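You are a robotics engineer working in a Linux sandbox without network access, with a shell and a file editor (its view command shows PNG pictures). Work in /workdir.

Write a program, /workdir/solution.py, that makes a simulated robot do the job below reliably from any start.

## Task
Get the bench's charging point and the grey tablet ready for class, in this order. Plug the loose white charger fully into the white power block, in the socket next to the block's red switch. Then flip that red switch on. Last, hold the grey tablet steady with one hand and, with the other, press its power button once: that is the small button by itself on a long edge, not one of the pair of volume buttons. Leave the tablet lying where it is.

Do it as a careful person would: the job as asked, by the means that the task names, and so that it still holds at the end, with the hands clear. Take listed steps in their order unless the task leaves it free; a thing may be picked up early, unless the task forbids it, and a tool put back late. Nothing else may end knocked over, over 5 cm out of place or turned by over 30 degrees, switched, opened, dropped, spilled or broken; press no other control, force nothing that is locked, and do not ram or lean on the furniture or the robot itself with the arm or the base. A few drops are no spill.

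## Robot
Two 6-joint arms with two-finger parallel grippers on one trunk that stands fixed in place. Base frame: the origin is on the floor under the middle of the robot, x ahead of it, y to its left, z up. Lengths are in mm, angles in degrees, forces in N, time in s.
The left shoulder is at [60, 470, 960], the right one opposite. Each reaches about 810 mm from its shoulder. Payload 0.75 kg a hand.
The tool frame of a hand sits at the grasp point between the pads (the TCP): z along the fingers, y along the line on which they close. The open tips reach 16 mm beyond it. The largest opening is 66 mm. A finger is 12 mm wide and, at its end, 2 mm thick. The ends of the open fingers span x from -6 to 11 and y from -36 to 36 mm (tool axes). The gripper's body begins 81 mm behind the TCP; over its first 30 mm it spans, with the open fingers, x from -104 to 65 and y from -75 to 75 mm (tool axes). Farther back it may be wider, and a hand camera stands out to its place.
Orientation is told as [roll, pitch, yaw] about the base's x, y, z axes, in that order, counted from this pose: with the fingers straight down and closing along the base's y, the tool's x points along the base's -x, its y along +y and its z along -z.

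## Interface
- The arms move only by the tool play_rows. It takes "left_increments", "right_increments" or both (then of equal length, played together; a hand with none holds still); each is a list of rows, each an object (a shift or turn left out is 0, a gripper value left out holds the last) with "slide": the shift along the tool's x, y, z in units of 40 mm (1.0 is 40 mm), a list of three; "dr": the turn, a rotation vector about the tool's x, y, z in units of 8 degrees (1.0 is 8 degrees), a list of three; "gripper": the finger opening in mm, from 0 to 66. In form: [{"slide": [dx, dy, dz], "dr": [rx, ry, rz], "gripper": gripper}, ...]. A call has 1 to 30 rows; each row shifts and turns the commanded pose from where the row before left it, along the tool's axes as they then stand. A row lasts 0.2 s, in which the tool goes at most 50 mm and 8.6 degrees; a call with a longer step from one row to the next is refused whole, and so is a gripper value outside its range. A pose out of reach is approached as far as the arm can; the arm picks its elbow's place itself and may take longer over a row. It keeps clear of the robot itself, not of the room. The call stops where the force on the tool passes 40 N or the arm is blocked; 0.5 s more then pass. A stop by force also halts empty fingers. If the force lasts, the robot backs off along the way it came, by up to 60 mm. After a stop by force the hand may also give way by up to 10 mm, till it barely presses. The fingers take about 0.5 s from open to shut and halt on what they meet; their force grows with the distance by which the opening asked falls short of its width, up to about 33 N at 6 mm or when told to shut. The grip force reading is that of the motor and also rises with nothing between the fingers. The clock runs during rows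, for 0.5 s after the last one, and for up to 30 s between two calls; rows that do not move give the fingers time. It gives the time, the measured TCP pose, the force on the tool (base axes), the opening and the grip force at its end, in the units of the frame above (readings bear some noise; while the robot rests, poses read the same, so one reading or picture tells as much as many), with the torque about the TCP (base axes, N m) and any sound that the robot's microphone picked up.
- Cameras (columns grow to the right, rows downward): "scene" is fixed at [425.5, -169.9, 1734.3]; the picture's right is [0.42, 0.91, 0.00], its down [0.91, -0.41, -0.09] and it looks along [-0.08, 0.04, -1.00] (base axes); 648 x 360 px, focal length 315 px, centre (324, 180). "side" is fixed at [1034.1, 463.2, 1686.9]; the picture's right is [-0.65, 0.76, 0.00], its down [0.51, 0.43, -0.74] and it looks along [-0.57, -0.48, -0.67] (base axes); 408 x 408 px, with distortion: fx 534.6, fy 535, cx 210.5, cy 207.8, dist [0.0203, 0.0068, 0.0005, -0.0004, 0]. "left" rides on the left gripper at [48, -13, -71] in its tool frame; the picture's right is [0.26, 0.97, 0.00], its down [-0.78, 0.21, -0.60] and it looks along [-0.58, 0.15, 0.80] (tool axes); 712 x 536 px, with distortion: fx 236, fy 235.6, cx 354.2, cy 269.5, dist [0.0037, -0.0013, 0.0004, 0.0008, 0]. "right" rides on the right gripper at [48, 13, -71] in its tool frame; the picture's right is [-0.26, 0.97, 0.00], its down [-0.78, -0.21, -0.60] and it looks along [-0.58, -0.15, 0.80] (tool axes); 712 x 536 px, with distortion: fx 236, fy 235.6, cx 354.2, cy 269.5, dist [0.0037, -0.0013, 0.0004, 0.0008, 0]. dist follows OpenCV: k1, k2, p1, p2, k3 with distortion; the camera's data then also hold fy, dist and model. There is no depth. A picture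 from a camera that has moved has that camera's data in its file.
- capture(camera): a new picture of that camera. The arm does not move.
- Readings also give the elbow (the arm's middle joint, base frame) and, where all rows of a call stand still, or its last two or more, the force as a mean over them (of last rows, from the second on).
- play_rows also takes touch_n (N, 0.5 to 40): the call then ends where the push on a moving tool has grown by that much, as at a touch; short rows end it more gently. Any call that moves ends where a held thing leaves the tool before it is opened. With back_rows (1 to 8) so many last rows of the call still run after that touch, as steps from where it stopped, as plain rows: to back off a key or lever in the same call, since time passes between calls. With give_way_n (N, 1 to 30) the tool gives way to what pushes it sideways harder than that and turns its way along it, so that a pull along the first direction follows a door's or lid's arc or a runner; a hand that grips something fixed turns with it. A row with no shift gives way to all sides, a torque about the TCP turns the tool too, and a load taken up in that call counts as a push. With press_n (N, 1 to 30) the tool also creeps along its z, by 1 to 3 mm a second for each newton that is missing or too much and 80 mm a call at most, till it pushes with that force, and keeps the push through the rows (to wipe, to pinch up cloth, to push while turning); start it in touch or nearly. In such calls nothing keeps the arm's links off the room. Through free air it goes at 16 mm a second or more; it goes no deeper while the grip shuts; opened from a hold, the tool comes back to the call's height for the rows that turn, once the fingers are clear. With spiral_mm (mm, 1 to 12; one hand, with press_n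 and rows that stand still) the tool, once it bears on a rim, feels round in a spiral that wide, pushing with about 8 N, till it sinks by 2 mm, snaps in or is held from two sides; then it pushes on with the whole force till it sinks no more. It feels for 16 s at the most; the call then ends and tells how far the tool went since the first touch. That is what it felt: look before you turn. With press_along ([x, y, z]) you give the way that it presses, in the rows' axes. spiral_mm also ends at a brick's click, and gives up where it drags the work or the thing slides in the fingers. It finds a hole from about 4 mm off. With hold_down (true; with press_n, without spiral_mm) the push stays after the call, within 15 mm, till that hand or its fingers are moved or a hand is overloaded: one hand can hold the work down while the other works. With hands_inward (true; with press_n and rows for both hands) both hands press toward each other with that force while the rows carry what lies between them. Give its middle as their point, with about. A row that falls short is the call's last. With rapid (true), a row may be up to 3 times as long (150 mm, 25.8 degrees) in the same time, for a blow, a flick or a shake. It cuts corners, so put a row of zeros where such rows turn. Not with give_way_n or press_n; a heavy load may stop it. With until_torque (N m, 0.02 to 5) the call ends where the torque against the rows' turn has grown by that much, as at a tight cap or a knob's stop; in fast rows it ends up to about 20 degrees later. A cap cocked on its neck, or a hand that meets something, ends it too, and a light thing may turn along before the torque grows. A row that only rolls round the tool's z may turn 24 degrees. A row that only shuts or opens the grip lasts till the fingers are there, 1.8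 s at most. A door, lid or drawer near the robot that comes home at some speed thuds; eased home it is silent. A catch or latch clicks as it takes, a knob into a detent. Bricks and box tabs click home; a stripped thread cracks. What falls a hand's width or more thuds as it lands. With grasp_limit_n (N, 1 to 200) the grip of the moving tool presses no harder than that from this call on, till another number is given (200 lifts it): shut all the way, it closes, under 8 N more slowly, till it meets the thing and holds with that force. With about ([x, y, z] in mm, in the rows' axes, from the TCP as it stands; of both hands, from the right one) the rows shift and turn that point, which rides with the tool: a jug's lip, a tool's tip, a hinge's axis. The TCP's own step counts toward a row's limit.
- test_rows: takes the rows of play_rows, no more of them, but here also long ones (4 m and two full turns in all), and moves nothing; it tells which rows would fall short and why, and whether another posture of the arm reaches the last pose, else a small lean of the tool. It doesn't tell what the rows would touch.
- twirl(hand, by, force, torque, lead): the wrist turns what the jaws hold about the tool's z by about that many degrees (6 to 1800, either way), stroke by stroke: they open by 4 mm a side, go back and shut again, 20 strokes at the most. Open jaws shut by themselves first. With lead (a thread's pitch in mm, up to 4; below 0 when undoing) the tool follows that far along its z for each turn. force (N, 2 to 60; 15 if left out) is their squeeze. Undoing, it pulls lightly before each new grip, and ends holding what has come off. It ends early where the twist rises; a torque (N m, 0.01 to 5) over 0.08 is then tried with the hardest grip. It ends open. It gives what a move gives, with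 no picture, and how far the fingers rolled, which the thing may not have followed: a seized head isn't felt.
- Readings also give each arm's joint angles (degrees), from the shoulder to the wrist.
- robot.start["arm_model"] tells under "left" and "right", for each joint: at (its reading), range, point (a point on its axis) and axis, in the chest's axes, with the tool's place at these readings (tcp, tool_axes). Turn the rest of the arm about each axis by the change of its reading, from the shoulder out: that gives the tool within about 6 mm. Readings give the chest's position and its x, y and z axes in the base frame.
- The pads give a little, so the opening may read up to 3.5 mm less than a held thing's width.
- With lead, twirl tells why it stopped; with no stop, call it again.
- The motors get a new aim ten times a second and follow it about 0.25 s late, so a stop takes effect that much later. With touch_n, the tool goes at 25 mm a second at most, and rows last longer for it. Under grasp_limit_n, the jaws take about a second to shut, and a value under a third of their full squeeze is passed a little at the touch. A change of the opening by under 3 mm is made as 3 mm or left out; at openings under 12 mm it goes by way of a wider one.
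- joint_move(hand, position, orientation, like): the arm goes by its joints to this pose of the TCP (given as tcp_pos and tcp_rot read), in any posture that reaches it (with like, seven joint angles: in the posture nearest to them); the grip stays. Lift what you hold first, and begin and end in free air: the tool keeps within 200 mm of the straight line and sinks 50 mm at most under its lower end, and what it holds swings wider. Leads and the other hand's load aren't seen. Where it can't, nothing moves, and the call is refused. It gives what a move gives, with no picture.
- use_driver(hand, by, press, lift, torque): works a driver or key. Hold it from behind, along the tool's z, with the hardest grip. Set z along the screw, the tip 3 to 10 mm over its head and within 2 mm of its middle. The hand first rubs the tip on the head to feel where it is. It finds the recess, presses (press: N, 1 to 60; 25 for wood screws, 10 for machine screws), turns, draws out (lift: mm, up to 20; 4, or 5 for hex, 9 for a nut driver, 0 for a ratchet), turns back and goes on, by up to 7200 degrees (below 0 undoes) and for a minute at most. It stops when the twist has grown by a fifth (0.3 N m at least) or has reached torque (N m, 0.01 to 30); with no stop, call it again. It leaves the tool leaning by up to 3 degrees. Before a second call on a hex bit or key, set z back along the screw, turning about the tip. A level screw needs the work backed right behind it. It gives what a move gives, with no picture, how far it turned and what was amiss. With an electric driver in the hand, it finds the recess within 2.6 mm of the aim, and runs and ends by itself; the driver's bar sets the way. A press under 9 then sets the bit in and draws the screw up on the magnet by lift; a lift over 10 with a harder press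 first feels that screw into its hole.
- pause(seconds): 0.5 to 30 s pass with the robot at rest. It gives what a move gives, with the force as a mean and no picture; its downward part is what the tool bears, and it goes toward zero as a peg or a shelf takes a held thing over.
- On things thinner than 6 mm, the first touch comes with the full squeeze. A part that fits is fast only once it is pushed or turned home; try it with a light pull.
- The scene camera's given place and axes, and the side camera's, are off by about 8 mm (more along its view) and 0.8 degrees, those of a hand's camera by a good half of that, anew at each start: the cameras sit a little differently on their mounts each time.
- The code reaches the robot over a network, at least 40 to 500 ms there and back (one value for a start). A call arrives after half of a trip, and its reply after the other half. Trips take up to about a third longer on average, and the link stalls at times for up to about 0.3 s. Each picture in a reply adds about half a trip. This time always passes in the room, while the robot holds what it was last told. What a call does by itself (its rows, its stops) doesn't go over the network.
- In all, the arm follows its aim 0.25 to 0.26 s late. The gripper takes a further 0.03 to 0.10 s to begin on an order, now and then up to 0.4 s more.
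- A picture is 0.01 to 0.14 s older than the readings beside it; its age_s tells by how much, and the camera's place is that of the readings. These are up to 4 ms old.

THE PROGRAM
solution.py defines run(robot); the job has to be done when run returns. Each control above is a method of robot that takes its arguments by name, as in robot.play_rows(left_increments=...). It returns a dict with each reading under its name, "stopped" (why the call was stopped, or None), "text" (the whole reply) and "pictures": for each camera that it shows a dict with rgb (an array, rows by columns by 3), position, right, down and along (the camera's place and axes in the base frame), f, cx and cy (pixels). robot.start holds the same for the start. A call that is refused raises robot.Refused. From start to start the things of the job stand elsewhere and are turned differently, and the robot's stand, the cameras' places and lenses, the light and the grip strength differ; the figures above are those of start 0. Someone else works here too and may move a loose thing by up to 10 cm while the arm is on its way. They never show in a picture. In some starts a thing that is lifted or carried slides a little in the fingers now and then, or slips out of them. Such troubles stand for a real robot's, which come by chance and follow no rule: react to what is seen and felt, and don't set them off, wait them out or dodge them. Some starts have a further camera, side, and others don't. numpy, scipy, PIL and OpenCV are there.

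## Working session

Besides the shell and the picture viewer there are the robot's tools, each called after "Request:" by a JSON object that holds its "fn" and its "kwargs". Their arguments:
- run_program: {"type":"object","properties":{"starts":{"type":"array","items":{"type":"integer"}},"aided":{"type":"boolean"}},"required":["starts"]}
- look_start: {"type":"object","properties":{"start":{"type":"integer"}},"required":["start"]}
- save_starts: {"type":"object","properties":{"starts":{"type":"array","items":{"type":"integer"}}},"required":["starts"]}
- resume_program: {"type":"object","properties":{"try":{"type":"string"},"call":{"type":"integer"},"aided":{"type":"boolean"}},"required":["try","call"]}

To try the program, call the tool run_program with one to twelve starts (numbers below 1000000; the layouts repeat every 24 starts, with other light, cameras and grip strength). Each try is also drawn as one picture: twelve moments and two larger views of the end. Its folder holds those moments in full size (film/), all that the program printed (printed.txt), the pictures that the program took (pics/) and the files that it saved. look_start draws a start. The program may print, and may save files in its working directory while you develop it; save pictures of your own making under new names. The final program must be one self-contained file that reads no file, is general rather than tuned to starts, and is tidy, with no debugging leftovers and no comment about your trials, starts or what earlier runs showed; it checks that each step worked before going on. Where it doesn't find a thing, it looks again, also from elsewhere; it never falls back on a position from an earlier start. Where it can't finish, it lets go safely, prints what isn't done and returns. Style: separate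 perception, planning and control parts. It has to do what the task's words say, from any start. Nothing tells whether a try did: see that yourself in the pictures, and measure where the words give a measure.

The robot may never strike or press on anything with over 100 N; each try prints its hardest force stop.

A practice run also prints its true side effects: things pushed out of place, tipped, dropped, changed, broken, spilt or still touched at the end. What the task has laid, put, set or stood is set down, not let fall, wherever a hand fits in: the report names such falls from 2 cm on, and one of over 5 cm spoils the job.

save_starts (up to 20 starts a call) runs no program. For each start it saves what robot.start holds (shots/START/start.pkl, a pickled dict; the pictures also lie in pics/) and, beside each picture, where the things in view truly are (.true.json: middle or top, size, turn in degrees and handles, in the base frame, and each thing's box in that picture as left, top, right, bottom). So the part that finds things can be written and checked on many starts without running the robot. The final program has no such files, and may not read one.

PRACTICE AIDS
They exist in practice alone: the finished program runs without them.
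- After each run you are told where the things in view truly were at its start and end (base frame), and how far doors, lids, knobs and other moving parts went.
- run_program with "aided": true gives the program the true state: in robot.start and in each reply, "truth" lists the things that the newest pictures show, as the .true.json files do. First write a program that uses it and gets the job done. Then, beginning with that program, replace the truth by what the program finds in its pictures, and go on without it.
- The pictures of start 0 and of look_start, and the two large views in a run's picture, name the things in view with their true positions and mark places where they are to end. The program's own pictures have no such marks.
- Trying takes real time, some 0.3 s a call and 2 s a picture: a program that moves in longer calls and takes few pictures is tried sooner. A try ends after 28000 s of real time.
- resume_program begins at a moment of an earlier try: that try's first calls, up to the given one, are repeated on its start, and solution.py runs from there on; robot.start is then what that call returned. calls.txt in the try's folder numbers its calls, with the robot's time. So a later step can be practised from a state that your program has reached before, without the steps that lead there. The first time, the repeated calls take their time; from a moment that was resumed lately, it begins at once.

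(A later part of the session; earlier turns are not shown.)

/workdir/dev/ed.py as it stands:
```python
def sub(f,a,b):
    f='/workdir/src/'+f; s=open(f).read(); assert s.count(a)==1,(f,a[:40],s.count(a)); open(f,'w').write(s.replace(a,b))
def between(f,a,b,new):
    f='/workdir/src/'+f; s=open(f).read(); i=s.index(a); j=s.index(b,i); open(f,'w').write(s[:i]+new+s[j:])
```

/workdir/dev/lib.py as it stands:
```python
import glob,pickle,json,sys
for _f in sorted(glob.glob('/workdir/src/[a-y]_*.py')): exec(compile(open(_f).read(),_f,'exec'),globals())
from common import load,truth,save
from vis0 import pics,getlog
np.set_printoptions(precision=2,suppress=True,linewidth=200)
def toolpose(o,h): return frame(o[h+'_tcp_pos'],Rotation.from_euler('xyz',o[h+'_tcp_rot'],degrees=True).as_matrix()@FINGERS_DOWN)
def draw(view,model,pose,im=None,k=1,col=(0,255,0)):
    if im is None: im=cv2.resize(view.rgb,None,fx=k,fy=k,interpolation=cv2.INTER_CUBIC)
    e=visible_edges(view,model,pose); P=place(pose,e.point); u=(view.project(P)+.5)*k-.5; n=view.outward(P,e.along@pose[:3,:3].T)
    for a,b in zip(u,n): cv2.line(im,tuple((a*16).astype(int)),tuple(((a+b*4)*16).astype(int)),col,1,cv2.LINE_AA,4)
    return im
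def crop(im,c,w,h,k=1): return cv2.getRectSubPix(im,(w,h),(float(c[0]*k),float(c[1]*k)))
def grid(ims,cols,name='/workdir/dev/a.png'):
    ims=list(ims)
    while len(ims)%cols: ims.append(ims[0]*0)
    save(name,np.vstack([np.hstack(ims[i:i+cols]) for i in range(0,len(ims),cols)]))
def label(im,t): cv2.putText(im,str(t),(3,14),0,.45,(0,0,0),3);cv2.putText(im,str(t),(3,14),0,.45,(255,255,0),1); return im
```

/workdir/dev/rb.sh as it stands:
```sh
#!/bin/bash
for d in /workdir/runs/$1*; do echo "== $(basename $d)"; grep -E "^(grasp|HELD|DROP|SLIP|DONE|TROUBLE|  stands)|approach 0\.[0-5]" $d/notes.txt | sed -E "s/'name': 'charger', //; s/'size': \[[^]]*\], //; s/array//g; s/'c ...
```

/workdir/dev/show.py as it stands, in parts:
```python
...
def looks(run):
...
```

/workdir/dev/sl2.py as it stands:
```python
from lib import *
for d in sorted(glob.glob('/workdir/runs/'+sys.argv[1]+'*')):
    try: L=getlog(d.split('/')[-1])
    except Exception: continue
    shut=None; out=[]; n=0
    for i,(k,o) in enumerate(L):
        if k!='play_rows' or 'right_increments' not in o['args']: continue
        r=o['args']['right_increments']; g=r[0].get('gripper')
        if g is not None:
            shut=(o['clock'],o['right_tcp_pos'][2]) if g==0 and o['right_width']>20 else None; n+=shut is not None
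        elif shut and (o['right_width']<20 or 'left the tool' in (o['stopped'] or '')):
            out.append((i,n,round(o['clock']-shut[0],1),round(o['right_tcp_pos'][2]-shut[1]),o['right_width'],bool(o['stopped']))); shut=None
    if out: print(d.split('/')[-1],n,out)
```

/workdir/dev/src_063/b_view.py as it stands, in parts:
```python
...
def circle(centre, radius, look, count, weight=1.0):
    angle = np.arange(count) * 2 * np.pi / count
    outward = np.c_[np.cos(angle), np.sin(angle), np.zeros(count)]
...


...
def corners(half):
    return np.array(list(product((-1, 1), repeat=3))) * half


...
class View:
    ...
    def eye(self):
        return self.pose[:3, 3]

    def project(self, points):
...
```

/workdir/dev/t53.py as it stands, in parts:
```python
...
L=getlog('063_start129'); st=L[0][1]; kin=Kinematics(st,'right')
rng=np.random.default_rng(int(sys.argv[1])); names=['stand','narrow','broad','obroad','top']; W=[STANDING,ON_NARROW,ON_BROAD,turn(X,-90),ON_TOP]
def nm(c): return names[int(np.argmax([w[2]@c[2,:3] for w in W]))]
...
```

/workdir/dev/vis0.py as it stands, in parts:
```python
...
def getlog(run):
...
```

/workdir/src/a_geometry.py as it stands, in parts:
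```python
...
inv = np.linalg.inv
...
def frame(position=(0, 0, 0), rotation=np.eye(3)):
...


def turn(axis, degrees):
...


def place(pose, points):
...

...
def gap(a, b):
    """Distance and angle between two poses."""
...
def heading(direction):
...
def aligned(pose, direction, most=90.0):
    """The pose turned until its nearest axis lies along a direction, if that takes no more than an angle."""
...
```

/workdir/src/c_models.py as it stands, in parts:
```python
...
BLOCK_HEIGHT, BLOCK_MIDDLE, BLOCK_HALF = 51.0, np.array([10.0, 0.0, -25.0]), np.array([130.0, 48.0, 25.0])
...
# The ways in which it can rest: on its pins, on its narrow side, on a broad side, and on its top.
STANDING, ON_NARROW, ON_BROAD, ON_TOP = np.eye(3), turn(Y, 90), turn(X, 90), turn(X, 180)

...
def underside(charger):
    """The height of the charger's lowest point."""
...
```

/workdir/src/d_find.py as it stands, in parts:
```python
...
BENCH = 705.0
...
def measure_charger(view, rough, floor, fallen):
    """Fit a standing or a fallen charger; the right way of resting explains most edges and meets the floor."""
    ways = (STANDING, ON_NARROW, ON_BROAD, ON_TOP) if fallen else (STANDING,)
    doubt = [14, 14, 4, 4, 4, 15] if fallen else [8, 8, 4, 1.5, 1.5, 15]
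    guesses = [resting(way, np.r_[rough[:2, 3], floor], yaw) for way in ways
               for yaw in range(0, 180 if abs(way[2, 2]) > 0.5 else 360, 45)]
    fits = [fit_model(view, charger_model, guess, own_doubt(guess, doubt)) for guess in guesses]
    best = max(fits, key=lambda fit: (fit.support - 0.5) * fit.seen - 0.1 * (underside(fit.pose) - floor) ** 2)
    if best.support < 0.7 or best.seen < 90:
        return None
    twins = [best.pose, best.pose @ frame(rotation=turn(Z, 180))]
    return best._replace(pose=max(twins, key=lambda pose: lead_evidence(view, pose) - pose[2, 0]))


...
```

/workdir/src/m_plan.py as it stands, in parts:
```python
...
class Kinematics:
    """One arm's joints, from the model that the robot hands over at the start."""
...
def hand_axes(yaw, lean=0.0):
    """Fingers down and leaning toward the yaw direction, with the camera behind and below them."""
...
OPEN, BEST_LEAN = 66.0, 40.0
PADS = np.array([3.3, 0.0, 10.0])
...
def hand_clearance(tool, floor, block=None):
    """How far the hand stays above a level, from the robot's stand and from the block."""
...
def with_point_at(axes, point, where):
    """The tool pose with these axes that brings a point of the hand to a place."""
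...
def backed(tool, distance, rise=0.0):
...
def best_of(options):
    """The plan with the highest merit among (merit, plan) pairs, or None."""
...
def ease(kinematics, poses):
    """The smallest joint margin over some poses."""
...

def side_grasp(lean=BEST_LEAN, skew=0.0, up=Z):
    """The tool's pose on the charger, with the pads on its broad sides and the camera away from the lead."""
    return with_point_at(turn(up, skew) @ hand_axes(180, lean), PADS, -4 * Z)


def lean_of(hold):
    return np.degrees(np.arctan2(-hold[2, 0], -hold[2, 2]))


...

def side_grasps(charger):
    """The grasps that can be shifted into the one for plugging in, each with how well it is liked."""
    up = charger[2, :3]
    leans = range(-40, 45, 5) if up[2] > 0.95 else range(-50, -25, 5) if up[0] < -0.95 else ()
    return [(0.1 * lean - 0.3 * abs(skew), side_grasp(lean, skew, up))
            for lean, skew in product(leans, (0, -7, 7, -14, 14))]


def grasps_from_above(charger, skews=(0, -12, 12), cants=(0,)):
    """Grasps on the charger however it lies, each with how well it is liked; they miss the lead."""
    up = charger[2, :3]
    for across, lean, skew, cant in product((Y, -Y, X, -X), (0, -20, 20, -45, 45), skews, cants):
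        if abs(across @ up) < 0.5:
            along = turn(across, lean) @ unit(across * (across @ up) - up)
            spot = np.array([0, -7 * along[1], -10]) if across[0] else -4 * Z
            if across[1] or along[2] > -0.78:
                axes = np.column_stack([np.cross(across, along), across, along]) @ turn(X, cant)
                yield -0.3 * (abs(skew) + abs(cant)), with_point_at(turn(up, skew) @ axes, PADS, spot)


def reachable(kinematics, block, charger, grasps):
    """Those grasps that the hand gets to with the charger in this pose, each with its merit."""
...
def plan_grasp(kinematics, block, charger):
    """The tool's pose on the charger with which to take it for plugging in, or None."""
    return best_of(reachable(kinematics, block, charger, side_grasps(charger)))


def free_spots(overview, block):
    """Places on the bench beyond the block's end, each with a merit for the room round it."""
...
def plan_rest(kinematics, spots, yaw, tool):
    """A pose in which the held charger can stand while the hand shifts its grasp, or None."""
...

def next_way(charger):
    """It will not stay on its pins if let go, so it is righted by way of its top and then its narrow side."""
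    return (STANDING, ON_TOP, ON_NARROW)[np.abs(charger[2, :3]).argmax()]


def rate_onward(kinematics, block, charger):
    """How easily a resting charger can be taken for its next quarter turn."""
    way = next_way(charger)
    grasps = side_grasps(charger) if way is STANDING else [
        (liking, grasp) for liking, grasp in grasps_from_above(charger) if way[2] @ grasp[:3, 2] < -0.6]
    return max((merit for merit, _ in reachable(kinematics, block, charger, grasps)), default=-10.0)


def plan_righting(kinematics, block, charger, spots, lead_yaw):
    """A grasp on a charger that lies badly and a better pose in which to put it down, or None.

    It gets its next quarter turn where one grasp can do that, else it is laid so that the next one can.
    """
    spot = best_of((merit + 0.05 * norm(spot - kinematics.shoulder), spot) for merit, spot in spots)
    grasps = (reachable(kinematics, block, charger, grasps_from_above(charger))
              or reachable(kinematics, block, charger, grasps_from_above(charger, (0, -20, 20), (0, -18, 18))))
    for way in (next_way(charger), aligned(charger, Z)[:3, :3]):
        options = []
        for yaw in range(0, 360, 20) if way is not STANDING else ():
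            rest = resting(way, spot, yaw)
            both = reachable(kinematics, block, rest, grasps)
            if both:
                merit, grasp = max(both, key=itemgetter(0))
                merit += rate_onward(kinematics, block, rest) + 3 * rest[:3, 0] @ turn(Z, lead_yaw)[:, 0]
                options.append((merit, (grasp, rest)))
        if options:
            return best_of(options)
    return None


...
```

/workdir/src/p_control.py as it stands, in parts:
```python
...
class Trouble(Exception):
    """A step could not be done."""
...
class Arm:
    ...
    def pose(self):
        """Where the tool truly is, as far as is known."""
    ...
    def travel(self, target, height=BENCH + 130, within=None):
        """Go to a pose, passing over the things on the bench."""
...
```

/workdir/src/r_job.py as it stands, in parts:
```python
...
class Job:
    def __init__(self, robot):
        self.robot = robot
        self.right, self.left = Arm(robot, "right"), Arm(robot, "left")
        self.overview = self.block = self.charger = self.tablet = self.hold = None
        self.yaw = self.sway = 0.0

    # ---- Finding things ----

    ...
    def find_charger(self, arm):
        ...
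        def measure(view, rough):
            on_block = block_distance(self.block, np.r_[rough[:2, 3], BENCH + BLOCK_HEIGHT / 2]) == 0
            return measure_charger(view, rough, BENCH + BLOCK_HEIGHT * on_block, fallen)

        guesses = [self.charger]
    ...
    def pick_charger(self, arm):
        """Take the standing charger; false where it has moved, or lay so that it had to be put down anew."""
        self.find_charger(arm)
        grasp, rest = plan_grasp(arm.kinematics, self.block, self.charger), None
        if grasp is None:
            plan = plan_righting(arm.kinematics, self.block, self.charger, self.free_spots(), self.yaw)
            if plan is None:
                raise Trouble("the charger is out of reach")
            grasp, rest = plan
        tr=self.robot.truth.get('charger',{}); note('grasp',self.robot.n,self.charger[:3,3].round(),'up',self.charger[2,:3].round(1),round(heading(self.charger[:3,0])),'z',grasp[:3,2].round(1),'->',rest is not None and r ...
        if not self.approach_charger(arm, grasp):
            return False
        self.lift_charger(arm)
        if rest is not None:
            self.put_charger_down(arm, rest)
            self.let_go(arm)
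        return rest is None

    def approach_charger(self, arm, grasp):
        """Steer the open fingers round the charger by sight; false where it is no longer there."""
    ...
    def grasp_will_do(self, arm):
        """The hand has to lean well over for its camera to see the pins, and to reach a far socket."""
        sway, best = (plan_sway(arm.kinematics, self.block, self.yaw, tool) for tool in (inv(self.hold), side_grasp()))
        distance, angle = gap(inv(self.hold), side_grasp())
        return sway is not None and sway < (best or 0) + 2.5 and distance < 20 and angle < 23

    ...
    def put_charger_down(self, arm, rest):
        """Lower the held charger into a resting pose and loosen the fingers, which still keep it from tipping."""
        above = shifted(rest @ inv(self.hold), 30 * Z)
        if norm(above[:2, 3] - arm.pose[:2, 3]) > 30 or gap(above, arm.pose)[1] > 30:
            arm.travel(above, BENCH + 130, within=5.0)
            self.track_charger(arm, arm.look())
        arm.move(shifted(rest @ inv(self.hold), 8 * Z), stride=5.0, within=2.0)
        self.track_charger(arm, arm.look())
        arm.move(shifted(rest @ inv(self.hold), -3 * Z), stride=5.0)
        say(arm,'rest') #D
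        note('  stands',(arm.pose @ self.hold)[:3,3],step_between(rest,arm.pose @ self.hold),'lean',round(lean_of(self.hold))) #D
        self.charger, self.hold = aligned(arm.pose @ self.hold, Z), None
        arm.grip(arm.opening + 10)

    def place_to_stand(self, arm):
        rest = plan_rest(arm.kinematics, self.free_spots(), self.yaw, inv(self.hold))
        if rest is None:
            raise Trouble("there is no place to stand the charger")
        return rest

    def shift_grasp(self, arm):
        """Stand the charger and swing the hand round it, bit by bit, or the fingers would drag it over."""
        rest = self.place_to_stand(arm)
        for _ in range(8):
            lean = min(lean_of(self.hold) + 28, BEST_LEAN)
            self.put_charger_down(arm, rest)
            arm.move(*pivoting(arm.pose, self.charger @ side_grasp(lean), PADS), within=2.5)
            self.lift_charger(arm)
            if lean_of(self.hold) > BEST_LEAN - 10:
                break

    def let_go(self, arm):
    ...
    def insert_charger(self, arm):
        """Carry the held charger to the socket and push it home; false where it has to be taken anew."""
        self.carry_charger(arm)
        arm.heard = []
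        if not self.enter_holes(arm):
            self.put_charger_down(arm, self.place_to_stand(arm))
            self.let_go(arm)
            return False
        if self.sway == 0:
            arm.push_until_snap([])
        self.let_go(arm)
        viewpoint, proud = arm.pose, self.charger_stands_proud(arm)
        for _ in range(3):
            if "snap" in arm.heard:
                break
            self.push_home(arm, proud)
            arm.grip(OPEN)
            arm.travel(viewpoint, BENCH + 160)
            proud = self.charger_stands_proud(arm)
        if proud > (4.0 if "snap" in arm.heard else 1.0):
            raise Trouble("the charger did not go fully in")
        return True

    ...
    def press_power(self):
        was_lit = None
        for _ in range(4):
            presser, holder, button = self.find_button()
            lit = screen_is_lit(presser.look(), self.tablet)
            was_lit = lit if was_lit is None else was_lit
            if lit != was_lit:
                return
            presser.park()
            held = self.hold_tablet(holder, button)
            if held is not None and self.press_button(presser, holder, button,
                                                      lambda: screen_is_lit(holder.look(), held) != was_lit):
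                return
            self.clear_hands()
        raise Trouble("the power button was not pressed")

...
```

```bash
cd /workdir/dev; python3 - <<'EOF'
from ed import *
sub('c_models.py',"STANDING, ON_NARROW, ON_BROAD, ON_TOP = np.eye(3), turn(Y, 90), turn(X, 90), turn(X, 180)","STANDING, ON_NARROW, ON_BROAD, ON_TOP = np.eye(3), turn(Y, 90), turn(X, -90), turn(X, 180)")
f='m_plan.py'
between(f,"def side_grasp(","def lean_of",'''def side_grasp(lean=BEST_LEAN, skew=0.0):
    """The tool's pose on the charger, with the pads on its broad sides and the camera away from the lead."""
    return with_point_at(hand_axes(180 + skew, lean), PADS, -4 * Z)


def front_grasp(lean, skew, cant=0.0):
    """The tool's pose on the charger that lies on a broad side, with the pads on its narrow sides below the lead."""
    return with_point_at(turn(Y, skew) @ hand_axes(90, lean) @ turn(X, cant), PADS, np.array([0.0, -5.0, -10.0]))


''')
between(f,"def side_grasps(","def grasps_from_above",'''def plugging_grasps(charger):
    """The grasps with which the charger can be plugged in from where it rests, each with how well it is liked."""
    if charger[2, 2] > 0.95:
        return [(0.1 * lean - 0.3 * abs(skew), side_grasp(lean, skew))
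                for lean, skew in product(range(-40, 45, 5), (0, -7, 7, -14, 14))]
    if charger[2, 1] < -0.9:
        return [(-0.3 * abs(skew), front_grasp(lean, skew)) for lean, skew in product((45, 50), (0, -7, 7, -14, 14))]
    return []


''')
sub(f,"    return best_of(reachable(kinematics, block, charger, side_grasps(charger)))","    return best_of(reachable(kinematics, block, charger, plugging_grasps(charger)))")
between(f,"def next_way(","def plan_righting",'''def next_way(charger):
    """The way of resting that is a quarter turn nearer to the broad side from which it can be plugged in.

    A fallen charger is not stood up again, for it does not stay on its pins.
    """
    return ON_BROAD if abs(charger[2, 2]) > 0.7 or charger[2, 1] < -0.7 else ON_TOP


def rate_onward(kinematics, block, charger):
    """How easily a resting charger can be taken for plugging in or for its next quarter turn."""
    up = next_way(charger)[2]
    grasps = plugging_grasps(charger) or [pair for pair in grasps_from_above(charger) if up @ pair[1][:3, 2] < -0.6]
    return max((merit for merit, _ in reachable(kinematics, block, charger, grasps)), default=-10.0)


''')
sub(f,"        for yaw in range(0, 360, 20) if way is not STANDING else ():","        for yaw in range(0, 360, 20):")
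sub(f,"front_grasp(lean, skew, cant=0.0)","front_grasp(lean, skew)")
sub(f," @ hand_axes(90, lean) @ turn(X, cant), PADS"," @ hand_axes(90, lean), PADS")
f='r_job.py'
sub(f,"            arm.travel(above, BENCH + 130, within=5.0)\n","            arm.travel(above, BENCH + (90 if gap(rest, self.charger)[0] < 50 else 130), within=5.0)\n")
sub(f,"lean_of(self.hold) + 28","lean_of(self.hold) + 46")
sub(f,"        for _ in range(8):\n            lean","        for _ in range(4):\n            lean")
sub(f,"if lean_of(self.hold) > BEST_LEAN - 10:","if lean_of(self.hold) > BEST_LEAN - 16:")
sub(f,'''        """The hand has to lean well over for its camera to see the pins, and to reach a far socket."""
''','''        """The hand has to lean well over for its camera to see the pins, and to reach a far socket."""
        if abs(self.hold[1, 0]) > 0.7:
            return True
''')
sub(f,"            self.put_charger_down(arm, self.place_to_stand(arm))\n            self.let_go(arm)\n","            self.put_back(arm)\n")
between(f,"    def place_to_stand","    def shift_grasp",'''    def put_back(self, arm):
        self.put_charger_down(arm, self.charger)
        self.let_go(arm)

''')
sub(f,"        rest = self.place_to_stand(arm)\n",'''        rest = plan_rest(arm.kinematics, self.free_spots(), self.yaw, inv(self.hold))
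        if rest is None:
            raise Trouble("there is no place to stand the charger")
''')
EOF
sed -i 's/W=\[STANDING,ON_NARROW,ON_BROAD,turn(X,-90),ON_TOP\]/W=[STANDING,ON_NARROW,ON_BROAD,turn(X,90),ON_TOP]/; s/plan_rest(kin,spot,-90,g) is not None else .NOREST./plan_sway(kin,block,-90,g)==0 else "SWAY"/' t53.py; (timeout 500 python3 t53.py 0 20 > o0.txt &) ; timeout 500 python3 t53.py 1 20; sleep 8; cat o0.txt;  python3 show.py 068_start126 | tail -22 | cut -c1-120
```

```text
narrow [ 245. -240.  705.] [-382.   -5.] -168 ['narrow102', 'top59', 'broad-160', 'OK'] 3.6
obroad [ 346. -137.  705.] [-281.   98.] 138 ['top-160', 'broad-160', 'OK'] 1.4
top [586. -39. 705.] [-41. 246.] -75 ['top-165', 'broad-160', 'OK'] 3.1
broad [ 637. -187.  756.] [10. -2.] 141 ['broad-160', 'OK'] 2.7
obroad [ 542. -117.  705.] [-85. 168.] 1 ['obroad-148', 'top-160', 'broad-19', 'OK'] 3.7
broad [549.  16. 705.] [-78. 251.] 9 ['OK'] 0.1
broad [238. -68. 705.] [-389.  167.] -149 ['OK'] 0.1
obroad [ 591. -199.  756.] [-36. -14.] 20 ['obroad-150', 'top-140', 'broad-140', 'OK'] 4.9
narrow [537.  19. 705.] [-90. 204.] -92 ['narrow178', 'top59', 'broad40', 'OK'] 3.9
obroad [ 300. -157.  705.] [-327.   28.] -176 ['obroad-145', 'top-140', 'broad-140', 'OK'] 4.6
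top [ 531. -177.  705.] [-96. 108.] 161 ['broad-160', 'OK'] 1.0
top [ 551. -247.  756.] [-76. -12.] -19 ['top-148', 'broad-160', 'OK'] 5.0
obroad [541. -38. 705.] [-86. 147.] -109 ['obroad-138', 'top-140', 'broad-140', 'OK'] 4.4
obroad [524. -27. 705.] [-53. 208.] 60 ['obroad-149', 'top-160', 'broad-160', 'OK'] 3.0
top [ 516. -111.  705.] [-111.  124.] 77 ['top-152', 'broad-160', 'OK'] 4.6
top [ 697. -290.  756.] [70. -5.] -45 ['top-154', 'broad-19', 'OK'] 3.7
obroad [596. -27. 705.] [ 19. 258.] -39 ['FAIL'] 1.6
obroad [ 374. -163.  705.] [-203.   72.] 96 ['top-160', 'broad-160', 'OK'] 1.3
narrow [ 245. -240.  705.] [-332.   45.] 12 ['top-59', 'broad-160', 'OK'] 1.2
obroad [236.   9. 705.] [-341.  244.] 102 ['obroad-147', 'top-160', 'broad-19', 'OK'] 2.0
obroad [ 460. -162.  705.] [-167.   73.] 89 ['obroad-141', 'top-160', 'broad-160', 'OK'] 3.5
broad [560.  36. 705.] [-67. 271.] 39 ['FAIL'] 1.3
obroad [ 598. -180.  756.] [-29.   5.] -148 ['top-140', 'broad-140', 'broad-160', 'OK'] 6.8
narrow [ 358. -246.  705.] [-269.   39.] -18 ['top59', 'broad-160', 'OK'] 1.4
obroad [344. -58. 705.] [-283.  127.] 162 ['obroad-148', 'top-140', 'broad-140', 'OK'] 5.2
top [403. -27. 705.] [-224.  158.] -91 ['broad40', 'OK'] 1.6
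obroad [ 622. -213.  756.] [45. 22.] 131 ['top-160', 'broad-19', 'OK'] 1.3
top [289.  50. 705.] [-288.  335.] 50 ['top-59', 'broad-160', 'OK'] 2.5
obroad [397.  35. 705.] [-230.  270.] 105 ['obroad-145', 'top-160', 'broad-160', 'OK'] 3.7
top [ 259. -176.  705.] [-368.   59.] -115 ['top-145', 'broad-160', 'OK'] 3.2
narrow [ 592. -281.  756.] [-35.   4.] 19 ['narrow9', 'top0', 'broad-160', 'OK'] 4.0
top [383.  28. 705.] [-244.  263.] 26 ['top-143', 'broad-160', 'OK'] 4.6
obroad [335. -47. 705.] [-292.  238.] 136 ['obroad-134', 'top-160', 'broad-160', 'OK'] 3.7
narrow [ 651. -266.  756.] [74. 19.] -56 ['narrow-26', 'top-59', 'broad-160', 'OK'] 2.7
narrow [480. -43. 705.] [-147.  192.] -120 ['top19', 'broad-160', 'OK'] 2.4
obroad [267.  53. 705.] [-360.  238.] -64 ['top-140', 'broad-140', 'OK'] 2.8
55 right 65.6 [('char', 0.41), ('char', 0.53), ('char', 0.54), ('char', 0.56), ('char', 0.41), ('char', 0.39), ('char', 
56 right 65.6 [('char', 0.65), ('char', 0.64), ('char', 0.65), ('char', 0.54), ('char', 0.41), ('char', 0.43), ('char', 
57 right 65.6 [('char', 0.56), ('char', 0.38), ('char', 0.73), ('char', 0.58), ('char', 0.77), ('char', 0.79), ('char', 
58 right 65.6 [('char', 0.56), ('char', 0.43), ('char', 0.7), ('char', 0.49), ('char', 0.48), ('char', 0.39), ('char', 0
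59 right 65.6 [('char', 0.55), ('char', 0.65), ('char', 0.65), ('char', 0.65), ('char', 0.47), ('char', 0.44), ('char', 
60 right 65.6 []
61 right 65.6 [('char', 0.62), ('char', 0.31), ('char', 0.43), ('char', 0.41), ('char', 0.37), ('char', 0.47), ('char', 
62 right 65.6 [('char', 0.63), ('char', 0.48), ('char', 0.77), ('char', 0.44), ('char', 0.41), ('char', 0.4), ('char', 0
63 right 65.6 [('char', 0.65), ('char', 0.47), ('char', 0.68), ('char', 0.5), ('char', 0.46), ('char', 0.42), ('char', 0
64 right 65.6 [('char', 0.29), ('char', 0.21), ('char', 0.34), ('char', 0.2), ('char', 0.26), ('char', 0.23), ('char', 0
65 right 65.6 []
66 right 65.6 []
67 right 65.6 [('char', 0.63), ('char', 0.6), ('char', 0.66), ('char', 0.66), ('char', 0.46), ('char', 0.42), ('char', 0
68 right 65.6 [('char', 0.63), ('char', 0.35), ('char', 0.65), ('char', 0.41), ('char', 0.43), ('char', 0.39), ('char', 
69 right 65.6 [('char', 0.54), ('char', 0.88), ('char', 0.87), ('char', 0.88), ('char', 0.49), ('char', 0.38), ('char', 
70 right 65.6 [('char', 0.66), ('char', 0.48), ('char', 0.53), ('char', 0.3), ('char', 0.51), ('char', 0.42), ('char', 0
71 right 65.6 []
72 right 65.6 [('char', 0.05), ('char', 0.05), ('char', 0.06), ('char', 0.05), ('char', 0.05), ('char', 0.04), ('char', 
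73 right 65.6 []
74 right 65.6 [('char', 0.59), ('char', 0.83), ('char', 0.82), ('char', 0.63), ('char', 0.57), ('char', 0.49), ('char', 
75 right 65.6 [('char', 0.4), ('char', 0.34), ('char', 0.36), ('char', 0.39), ('char', 0.28), ('char', 0.34), ('char', 0
76 right 65.6 [('char', 0.84), ('char', 0.41), ('char', 0.82), ('char', 0.84), ('char', 0.85), ('char', 0.74), ('char', 
```

```bash
cd /workdir/dev; python3 - <<'EOF'
from show import *
LK=looks('068_start126'); ims=[]
for i in (55,57,59,62,69,74):
    l=LK[i]; im=l['view'].rgb.copy(); fs=[f for f in l['fits'] if f['model']=='charger_model']
    f=max(fs,key=lambda f:(f['fit'][1]-.5)*f['fit'][2]-.1*(underside(f['fit'][0])-705)**2); draw(l['view'],charger_model,f['fit'][0],im)
    ims.append(label(cv2.resize(im,None,fx=.65,fy=.65,interpolation=cv2.INTER_AREA),f"{i} {f['fit'][1]:.2f} {f['fit'][2]} {f['fit'][0][2].round(1)} {f['fit'][0][:2,3].round()}"))
LK=looks('068_start114')
for i,l in enumerate(LK):
    fs=[f for f in l['fits'] if f['model']=='charger_model']
    if len(fs)>4:
        f=max(fs,key=lambda f:f['fit'][1]*(f['fit'][0][2,3]>760))
        if f['fit'][0][2,3]>760 and f['fit'][1]>.68: 
            print(i,f['fit'][1:3],f['fit'][0][:3,3],f['fit'][0][2,:3])
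            if len(ims)<9: im=l['view'].rgb.copy(); draw(l['view'],charger_model,f['fit'][0],im); ims.append(label(cv2.resize(im,None,fx=.65,fy=.65,interpolation=cv2.INTER_AREA),f"114 {i} {f['fit'][1]:.2f}"))
grid(ims,3)
EOF
```

```text
31 (0.7243785748879115, 120) [ 631.28 -242.51  803.83] [0.02 0.06 1.  ]
38 (0.7884519030808141, 166) [ 487.86 -209.96  769.18] [-0.08  1.   -0.03]
42 (0.7733152806758881, 120) [ 475.99 -221.42  804.32] [-0.07  0.11  0.99]
44 (0.7676793535550436, 120) [ 482.25 -254.88  794.19] [0.03 0.01 1.  ]
```

View /workdir/dev/a.png

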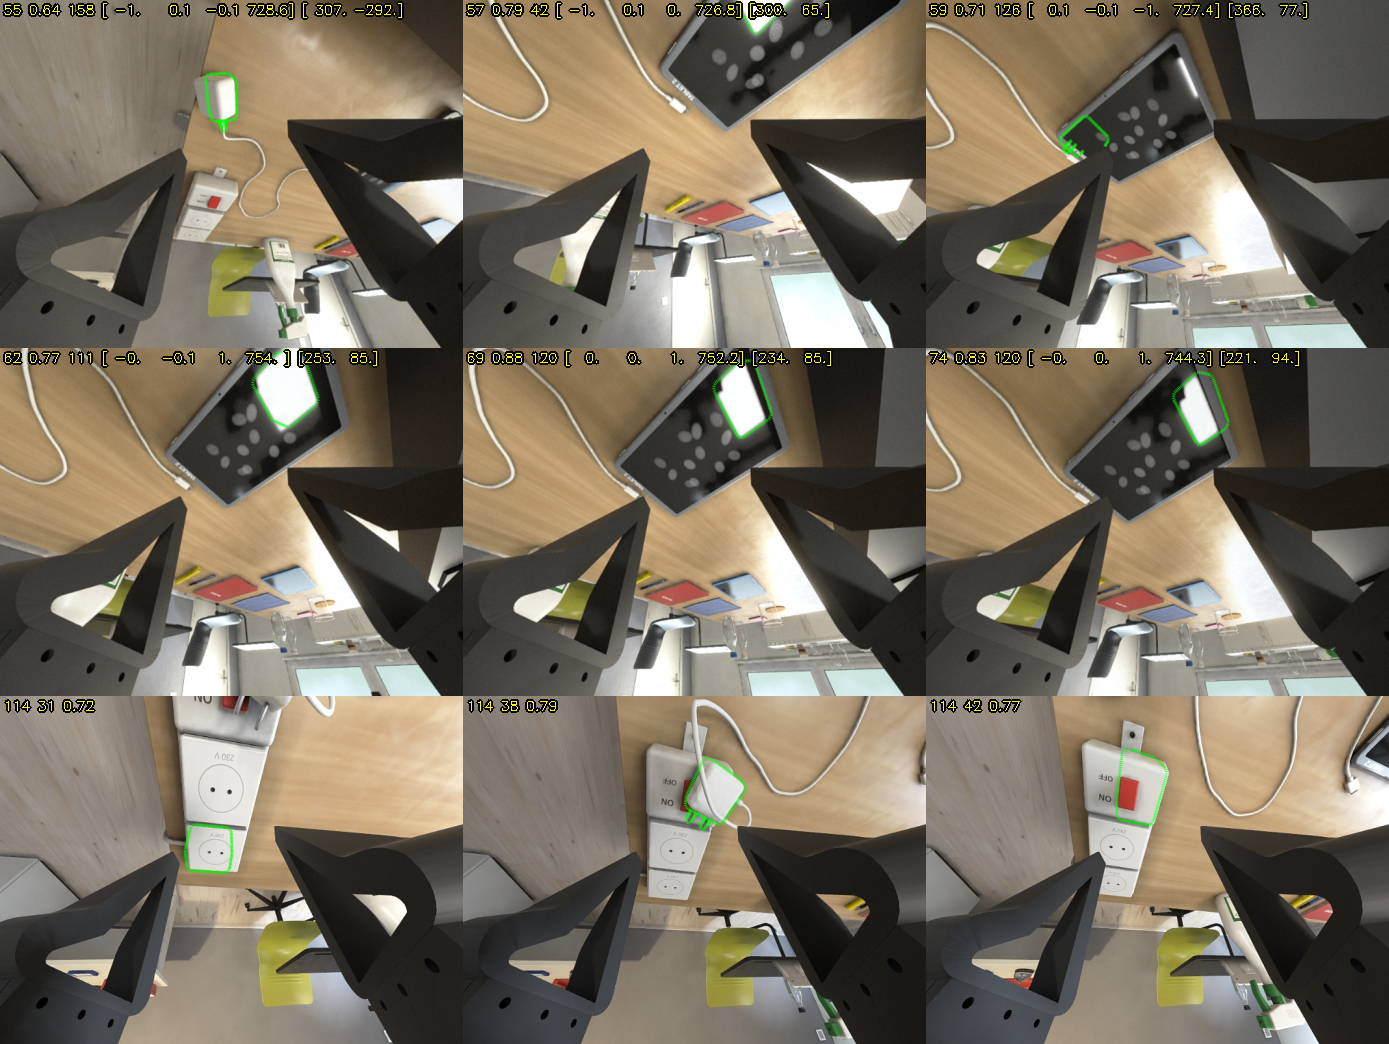

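```bash
cd /workdir/dev; python3 - <<'EOF'
from ed import *
f='r_job.py'
sub(f,"        self.yaw = self.sway = 0.0\n","        self.yaw = self.sway = 0.0\n        self.false_leads = []\n")
sub(f,"            return measure_charger(view, rough, BENCH + BLOCK_HEIGHT * on_block, fallen)\n",
"""            fit = measure_charger(view, rough, BENCH + BLOCK_HEIGHT * on_block, fallen)
            return fit if fit and sum(gap(fit.pose, pose)[0] < 35 for pose in self.empty_places) < 2 else None
""")
sub(f,"self.false_leads","self.empty_places")
sub(f,"        if not self.approach_charger(arm, grasp):\n","        if not self.approach_charger(arm, grasp):\n            self.empty_places.append(self.charger)\n")
f='d_find.py'
sub(f,"    if best.support < 0.7 or best.seen < 90:\n","""    # Without pins in sight, the block's own edges can pass for those of a charger on it.
    if best.support < (0.8 if floor > BENCH and best.pose[2, 2] > 0.7 else 0.7) or best.seen < 90:
""")
EOF
./mk.sh e35.py
```

```text
(no output)
```

Request:
{"fn": "run_program", "kwargs": {"starts": [113,116,126,129], "aided": true}}

```text
start 113: the program ran to its end; ended at 65 s after 36 calls; force stops 0; side effects: none; picture: runs/069_start113/film.png
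truly, at the start (base frame, mm): charger middle [362.0, -39.0, 736.0], turned -40.0 degrees; desk socket middle [627.0, -235.0, 746.0], turned -90.0 degrees; power block switch middle [547.0, -230.0, 748.0], turned to -12.0 degrees (shut -12.0, open 12.0); tablet middle [340.0, 120.0, 710.0], turned 90.0 degrees; grey tablet power button middle [418.0, 52.0, 712.0], slid to -0.0 (shut 0.0, open 0.0); charging plug middle [465.0, 101.0, 708.0], turned 0.0 degrees; charging lead middle [490.0, -23.0, 711.0]
truly, at the end (base frame, mm): charger middle [533.0, -169.0, 727.0], turned 37.0 degrees; desk socket middle [627.0, -235.0, 746.0], turned -90.0 degrees; power block switch middle [547.0, -230.0, 748.0], turned to -12.0 degrees (shut -12.0, open 12.0); tablet middle [340.0, 120.0, 710.0], turned 90.0 degrees; charging lead middle [551.0, -64.0, 716.0]; charging plug middle [465.0, 101.0, 708.0], turned 0.0 degrees; spray bottle trigger middle [780.0, 63.0, 930.0], turned to -0.0 degrees (shut 0.0, open 20.0); spray bottle middle [780.0, 100.0, 840.0], turned 90.0 degrees; tablet middle [510.0, 615.0, 710.0], turned 176.0 degrees
truly, parts that move: power block switch turns from -12 (shut) to 12 (open) degrees: -12 at the start, -12 to -12 on the way, -12 at the end; grey tablet power button slides from 0 (shut) to 0 (open) mm: -0 at the start, -0 to -0 on the way, -0 at the end; spray bottle trigger turns from 0 (shut) to 20 (open) degrees: -0 at the start, -0 to -0 on the way, -0 at the end; grey tablet volume down button slides from 0 (shut) to 0 (open) mm: -0 at the start, -0 to -0 on the way, -0 at the end; grey tablet volume up button slides from 0 (shut) to 0 (open) mm: -0 at the start, -0 to -0 on the way, -0 at the end
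The charger slipped in the fingers; taking it anew.
TROUBLE the charger is out of reach

start 116: the program ran to its end; ended at 359 s after 195 calls; force stops 0; side effects: none; picture: runs/069_start116/film.png
truly, at the start (base frame, mm): charger middle [392.0, -140.0, 736.0], turned -59.0 degrees; desk socket middle [627.0, -285.0, 746.0], turned -90.0 degrees; power block switch middle [547.0, -280.0, 748.0], turned to -12.0 degrees (shut -12.0, open 12.0); tablet middle [340.0, 70.0, 710.0], turned 90.0 degrees; grey tablet power button middle [418.0, 2.0, 712.0], slid to -0.0 (shut 0.0, open 0.0); charging plug middle [465.0, 51.0, 708.0], turned 0.0 degrees; charging lead middle [515.0, -94.0, 711.0]; spray bottle trigger middle [780.0, 13.0, 930.0], turned to -0.0 degrees (shut 0.0, open 20.0)
truly, at the end (base frame, mm): charger middle [627.0, -284.0, 771.0], turned -90.0 degrees; desk socket middle [627.0, -285.0, 746.0], turned -90.0 degrees; power block switch middle [547.0, -280.0, 748.0], turned to -12.0 degrees (shut -12.0, open 12.0); tablet middle [340.0, 70.0, 710.0], turned 90.0 degrees; grey tablet power button middle [418.0, 2.0, 712.0], slid to -0.0 (shut 0.0, open 0.0); tablet middle [510.0, 565.0, 710.0], turned 176.0 degrees
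truly, parts that move: power block switch turns from -12 (shut) to 12 (open) degrees: -12 at the start, -12 to -12 on the way, -12 at the end; grey tablet power button slides from 0 (shut) to 0 (open) mm: -0 at the start, -0 to -0 on the way, -0 at the end; spray bottle trigger turns from 0 (shut) to 20 (open) degrees: -0 at the start, -0 to -0 on the way, -0 at the end; grey tablet volume down button slides from 0 (shut) to 0 (open) mm: -0 at the start, -0 to -0 on the way, -0 at the end; grey tablet volume up button slides from 0 (shut) to 0 (open) mm: -0 at the start, -0 to -0 on the way, -0 at the end
The charger slipped in the fingers; taking it anew.
The charger slipped in the fingers; taking it anew.

start 126: the program ran to its end; ended at 349 s after 197 calls; force stops 0; side effects: none; picture: runs/069_start126/film.png
truly, at the start (base frame, mm): charger middle [237.0, -100.0, 736.0], turned 145.0 degrees; desk socket middle [577.0, -235.0, 746.0], turned -90.0 degrees; power block switch middle [497.0, -230.0, 748.0], turned to -12.0 degrees (shut -12.0, open 12.0); tablet middle [290.0, 120.0, 710.0], turned 90.0 degrees; grey tablet power button middle [368.0, 52.0, 712.0], slid to -0.0 (shut 0.0, open 0.0); charging plug middle [415.0, 101.0, 708.0], turned 0.0 degrees; charging lead middle [448.0, -89.0, 710.0]; spray bottle trigger middle [730.0, 63.0, 930.0], turned to -0.0 degrees (shut 0.0, open 20.0); spray bottle middle [730.0, 100.0, 840.0], turned 90.0 degrees
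truly, at the end (base frame, mm): charger middle [577.0, -234.0, 771.0], turned -90.0 degrees; desk socket middle [577.0, -235.0, 746.0], turned -90.0 degrees; power block switch middle [497.0, -230.0, 748.0], turned to -12.0 degrees (shut -12.0, open 12.0); tablet middle [290.0, 120.0, 710.0], turned 90.0 degrees; tablet middle [460.0, 615.0, 710.0], turned 176.0 degrees; charging plug middle [414.0, 101.0, 708.0], turned 5.0 degrees; highlighter middle [671.0, 315.0, 713.0], turned 95.0 degrees; pen middle [680.0, 375.0, 710.0], turned -4.0 degrees; notebook middle [675.0, 500.0, 711.0], turned -93.0 degrees
truly, parts that move: power block switch turns from -12 (shut) to 12 (open) degrees: -12 at the start, -12 to -12 on the way, -12 at the end; grey tablet power button slides from 0 (shut) to 0 (open) mm: -0 at the start, -0 to -0 on the way, -0 at the end; spray bottle trigger turns from 0 (shut) to 20 (open) degrees: -0 at the start, -0 to -0 on the way, -0 at the end; grey tablet volume up button slides from 0 (shut) to 0 (open) mm: -0 at the start, -0 to -0 on the way, -0 at the end; grey tablet volume down button slides from 0 (shut) to 0 (open) mm: -0 at the start, -0 to -0 on the way, -0 at the end
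The charger slipped in the fingers; taking it anew.
The charger slipped in the fingers; taking it anew.

start 129: the program ran to its end; ended at 359 s after 95 calls; force stops 0; side effects: none; picture: runs/069_start129/film.png
truly, at the start (base frame, mm): charger middle [239.0, -68.0, 737.0], turned -127.0 degrees; desk socket middle [577.0, -235.0, 746.0], turned -90.0 degrees; power block switch middle [497.0, -230.0, 748.0], turned to -12.0 degrees (shut -12.0, open 12.0); tablet middle [290.0, 120.0, 710.0], turned 90.0 degrees; grey tablet power button middle [368.0, 52.0, 712.0], slid to -0.0 (shut 0.0, open 0.0); charging plug middle [415.0, 101.0, 708.0], turned 0.0 degrees; charging lead middle [432.0, -61.0, 710.0]; spray bottle trigger middle [730.0, 63.0, 930.0], turned to -0.0 degrees (shut 0.0, open 20.0); spray bottle middle [730.0, 100.0, 840.0], turned 90.0 degrees
truly, at the end (base frame, mm): charger middle [507.0, -122.0, 730.0], turned -69.0 degrees; desk socket middle [577.0, -235.0, 746.0], turned -90.0 degrees; power block switch middle [497.0, -230.0, 748.0], turned to -12.0 degrees (shut -12.0, open 12.0); tablet middle [290.0, 120.0, 710.0], turned 90.0 degrees; charging lead middle [524.0, -37.0, 712.0]; tablet middle [460.0, 615.0, 710.0], turned 176.0 degrees; charging plug middle [414.0, 101.0, 708.0], turned 8.0 degrees; spray bottle trigger middle [730.0, 63.0, 930.0], turned to -0.0 degrees (shut 0.0, open 20.0); highlighter middle [671.0, 315.0, 713.0], turned 95.0 degrees; pen middle [680.0, 375.0, 710.0], turned -4.0 degrees; notebook middle [675.0, 500.0, 711.0], turned -93.0 degrees
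truly, parts that move: power block switch turns from -12 (shut) to 12 (open) degrees: -12 at the start, -12 to -12 on the way, -12 at the end; grey tablet power button slides from 0 (shut) to 0 (open) mm: -0 at the start, -0 to -0 on the way, -0 at the end; spray bottle trigger turns from 0 (shut) to 20 (open) degrees: -0 at the start, -0 to -0 on the way, -0 at the end; grey tablet volume down button slides from 0 (shut) to 0 (open) mm: -0 at the start, -0 to -0 on the way, -0 at the end; grey tablet volume up button slides from 0 (shut) to 0 (open) mm: -0 at the start, -0 to -0 on the way, -0 at the end
The charger slipped in the fingers; taking it anew.
TROUBLE the charger is out of reach
```

```bash
cd /workdir; dev/rb.sh 069; cd dev; python3 sl2.py 069
```

```text
== 069_start113

grasp 19 [371 -38 745] up [-0 0 1] -42 z [-0.6 0 -0.8] -> False | true [362, -39, 736] -40.0 0
HELD 61 41.2 -88.0
DROP [ 441.13 -142.67 839.01] { [533, -169, 727], 'yaw': 37, 'tilt': 90, 
SLIP 70
== 069_start116

grasp 19 [ 404 -148 745] up [ 0 -0 1] -63 z [-0.6 0 -0.8] -> False | true [392, -140, 736] -59.0 0
HELD 72 50.8 -92.0
DROP [ 444.95 -131.3 841.27] { [500, -35, 720], 'yaw': -15, 'tilt': 90, 
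SLIP 81
grasp 112 [518 -34 720] up [ 0 -1 0] -17 z [0 0.9 0.3] -> [ 0 -1 0] | true [500, -35, 720] -15.0 90 L-180
grasp 213 [ 406 -229 723] up [-0 -1 -0] -161 z [ 0 0.8 -0.6] -> False | true [392, -215, 720] -159.0 90
HELD 275 170.6 -90.0
DROP [ 629.29 -281.01 829.71] { [641, -274, 771], 'yaw': -64, 'tilt': 90, 
SLIP 284
grasp 289 [ 660 -281 771] up [ 0 -1 0] -66 z [0 0.9 0.3] -> [ 0 -1 0] | true [641, -274, 771] -64.0 90 L-179
grasp 373 [ 415 -225 725] up [ 0 -1 0] -161 z [ 0 0.8 -0.6] -> False | true [401, -211, 720] -158.0 90
HELD 433 268.5 -91.0
DONE { [627, -284, 771], 'yaw': -90, 'tilt': 0, 
== 069_start126

grasp 19 [ 248 -103 746] up [-0 -0 1] 145 z [ 0.3 -0 -0.9] -> False | true [237, -100, 736] 145.0 0 L-20
HELD 89 58.6 -90.0
DROP [405.91 -67.14 837.27] { [411, 28, 724], 'yaw': 153, 'tilt': 87, 
SLIP 98
grasp 129 [429 28 726] up [-0.1 1 -0 ] 154 z [ 0.1 -0.7 0.7] -> [ 0 0 -1] | true [411, 28, 724] 153.0 87 L-167
grasp 218 [ 368 -209 729] up [-0 -0 -1] -156 z [0 0.7 0.7] -> [ 0 -1 0] | true [357, -203, 736] -156.0 180 L180
grasp 308 [ 359 -214 725] up [-0.1 -1 -0.1] -37 z [ 0.1 0.8 -0.6] -> False | true [344, -215, 724] -37.0 90
HELD 366 214.2 -88.0
DROP [ 580.65 -240.01 843.16] { [519, -154, 724], 'yaw': -10, 'tilt': 90, 
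SLIP 375
grasp 406 [ 531 -156 722] up [-0.2 -1 -0.1] -11 z [0 1 0.1] -> [ 0 -1 0] | true [519, -154, 724] -10.0 90 L-176
grasp 493 [ 330 -213 722] up [ 0 -1 0] -58 z [ 0 0.8 -0.6] -> False | true [313, -211, 720] -59.0 90
HELD 558 316.3 -90.0
DONE { [577, -234, 771], 'yaw': -90, 'tilt': 1, 
== 069_start129

grasp 19 [243 -66 744] up [-0 0 1] -128 z [ 0.5 -0.1 -0.9] -> False | true [239, -68, 737] -127.0 0 L-26
HELD 93 57.7 -90.0
DROP [412.58 -76.05 835.4 ] { [507, -122, 730], 'yaw': -69, 'tilt': 90, 
SLIP 102
```

```bash
cd /workdir/dev; cat > t57.py <<'EOF'
from show import *
for run in sys.argv[1:]:
    L=getlog(run); kin=Kinematics(L[0][1],'right'); LK=looks(run)
    blk=[f for l in LK for f in l['fits'] if f['model']=='block_model' and f['fit'][1]>.6][-1]['fit'][0]
    l=LK[-1]; fs=[f for f in l['fits'] if f['model']=='charger_model']
    f=max(fs,key=lambda f:(f['fit'][1]-.5)*f['fit'][2]-.1*(underside(f['fit'][0])-705)**2); c=aligned(f['fit'][0],Z,8.)
    if c[2,0]>0: c=c@frame(rotation=turn(Z,180))
    print(run,blk[:3,3],c[:3,3],c[2,:3],heading(-c[:3,2]))
    for g in (list(grasps_from_above(c)),list(grasps_from_above(c,(0,-20,20),(0,-18,18)))):
        R=[(min(hand_clearance(p,BENCH,blk) for p in (c@x,backed(c@x,65,15))),ease(kin,[c@x]),ease(kin,[backed(c@x,65,15)]),ease(kin,[backed(c@x,0,70)])) for _,x in g]
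        R=np.array(R); print(len(R),R[np.argsort(-np.minimum(R[:,0]-6,R[:,1:].min(1)))[:5]])
    spot=[(.1*(q[1]-blk[1,3]),q) for q in place(blk,list(product((-230,-260,-290),(-15,10,35,60),[-51])))]
    print(plan_righting(kin,blk,c,spot,-90) is not None)
EOF
python3 t57.py 069_start113 069_start129
```

```text
069_start113 [ 633.51 -244.21  755.14] [ 550.   -171.99  726.09] [-1. -0.  0.] -167.4974227875989
30 [[-2.    7.42 14.74 14.01]
 [-2.    7.51 14.83 14.11]
 [-2.    7.38 14.69 13.97]
 [-2.   20.09 31.85 28.02]
 [-2.   18.98 30.61 26.81]]
90 [[-2.    7.42 14.74 14.01]
 [-2.   -2.99 -1.    3.65]
 [-2.    7.59 14.92 14.19]
 [-2.   -1.   -1.   -1.  ]
 [-2.    7.37 14.68 13.96]]
False
069_start129 [ 580.28 -238.11  757.13] [ 637.8  -314.18  741.1 ] [-0.   -0.19  0.98] 87.6690769454421
36 [[-2.    4.15  4.55  5.69]
 [-2.    6.84 15.31 13.07]
 [-2.   -2.89 -3.5  -4.42]
 [-2.   -1.   -1.   -1.  ]
 [-2.   -1.   -1.   -1.  ]]
108 [[-2.    4.15  4.55  5.69]
 [-2.   -5.   -1.   -2.39]
 [-2.    0.52 -0.14 -3.18]
 [-2.    8.23 17.17 14.56]
 [-2.   -1.   -1.   -1.  ]]
False
```

```bash
cd /workdir/dev; cat > t58.py <<'EOF'
from show import *
LK=looks(sys.argv[1]); ims=[]
for i in range(int(sys.argv[2]),min(int(sys.argv[3]),len(LK))):
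    l=LK[i]; im=l['view'].rgb.copy(); fs=[f for f in l['fits'] if f['model']=='charger_model']
    if not fs: continue
    f=max(fs,key=lambda f:(f['fit'][1]-.5)*f['fit'][2]-.1*min(abs(underside(f['fit'][0])-h) for h in (705,756))**2); draw(l['view'],charger_model,f['fit'][0],im)
    blk=[f for l in LK[:i+1] for f in l['fits'] if f['model']=='block_model' and f['fit'][1]>.6][-1]['fit'][0]
    for p in l['view'].project(place(blk,corners(BLOCK_HALF)+BLOCK_MIDDLE)): cv2.circle(im,tuple(p.astype(int)),3,(255,0,255),-1)
    ims.append(label(cv2.resize(im,None,fx=.65,fy=.65,interpolation=cv2.INTER_AREA),f"{i} {len(fs)} {f['fit'][1]:.2f} {f['fit'][2]} {f['fit'][0][2].round(1)} {f['fit'][0][:2,3].round()}"))
print(len(LK)); grid(ims[:9],3)
EOF
python3 show.py 069_start129 | cut -c1-60 | tail -16; python3 t58.py 069_start129 12 30
```

```text
17 right 65.7 [('char', 0.46), ('char', 0.46), ('char', 0.66
18 right 65.7 [('char', 0.55), ('char', 0.59), ('char', 0.64
19 right 65.7 []
20 right 65.7 [('char', 0.61), ('char', 0.53), ('char', 0.51
21 right 65.7 [('char', 0.57), ('char', 0.62), ('char', 0.6)
22 right 65.7 []
23 right 65.7 []
24 right 65.7 [('char', 0.61), ('char', 0.61), ('char', 0.61
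25 right 65.7 [('char', 0.73), ('char', 0.56), ('char', 0.65
26 right 65.7 [('char', 0.73), ('char', 0.92), ('char', 0.93
27 right 65.7 []
28 right 65.7 []
29 right 65.7 [('char', 0.63), ('char', 0.88), ('char', 0.9)
30 right 65.7 [('char', 0.44), ('char', 0.42), ('char', 0.45
31 right 65.7 [('char', 0.71), ('char', 0.74), ('char', 0.66
32 right 65.7 [('char', 0.83), ('char', 0.49), ('char', 0.55
33
```

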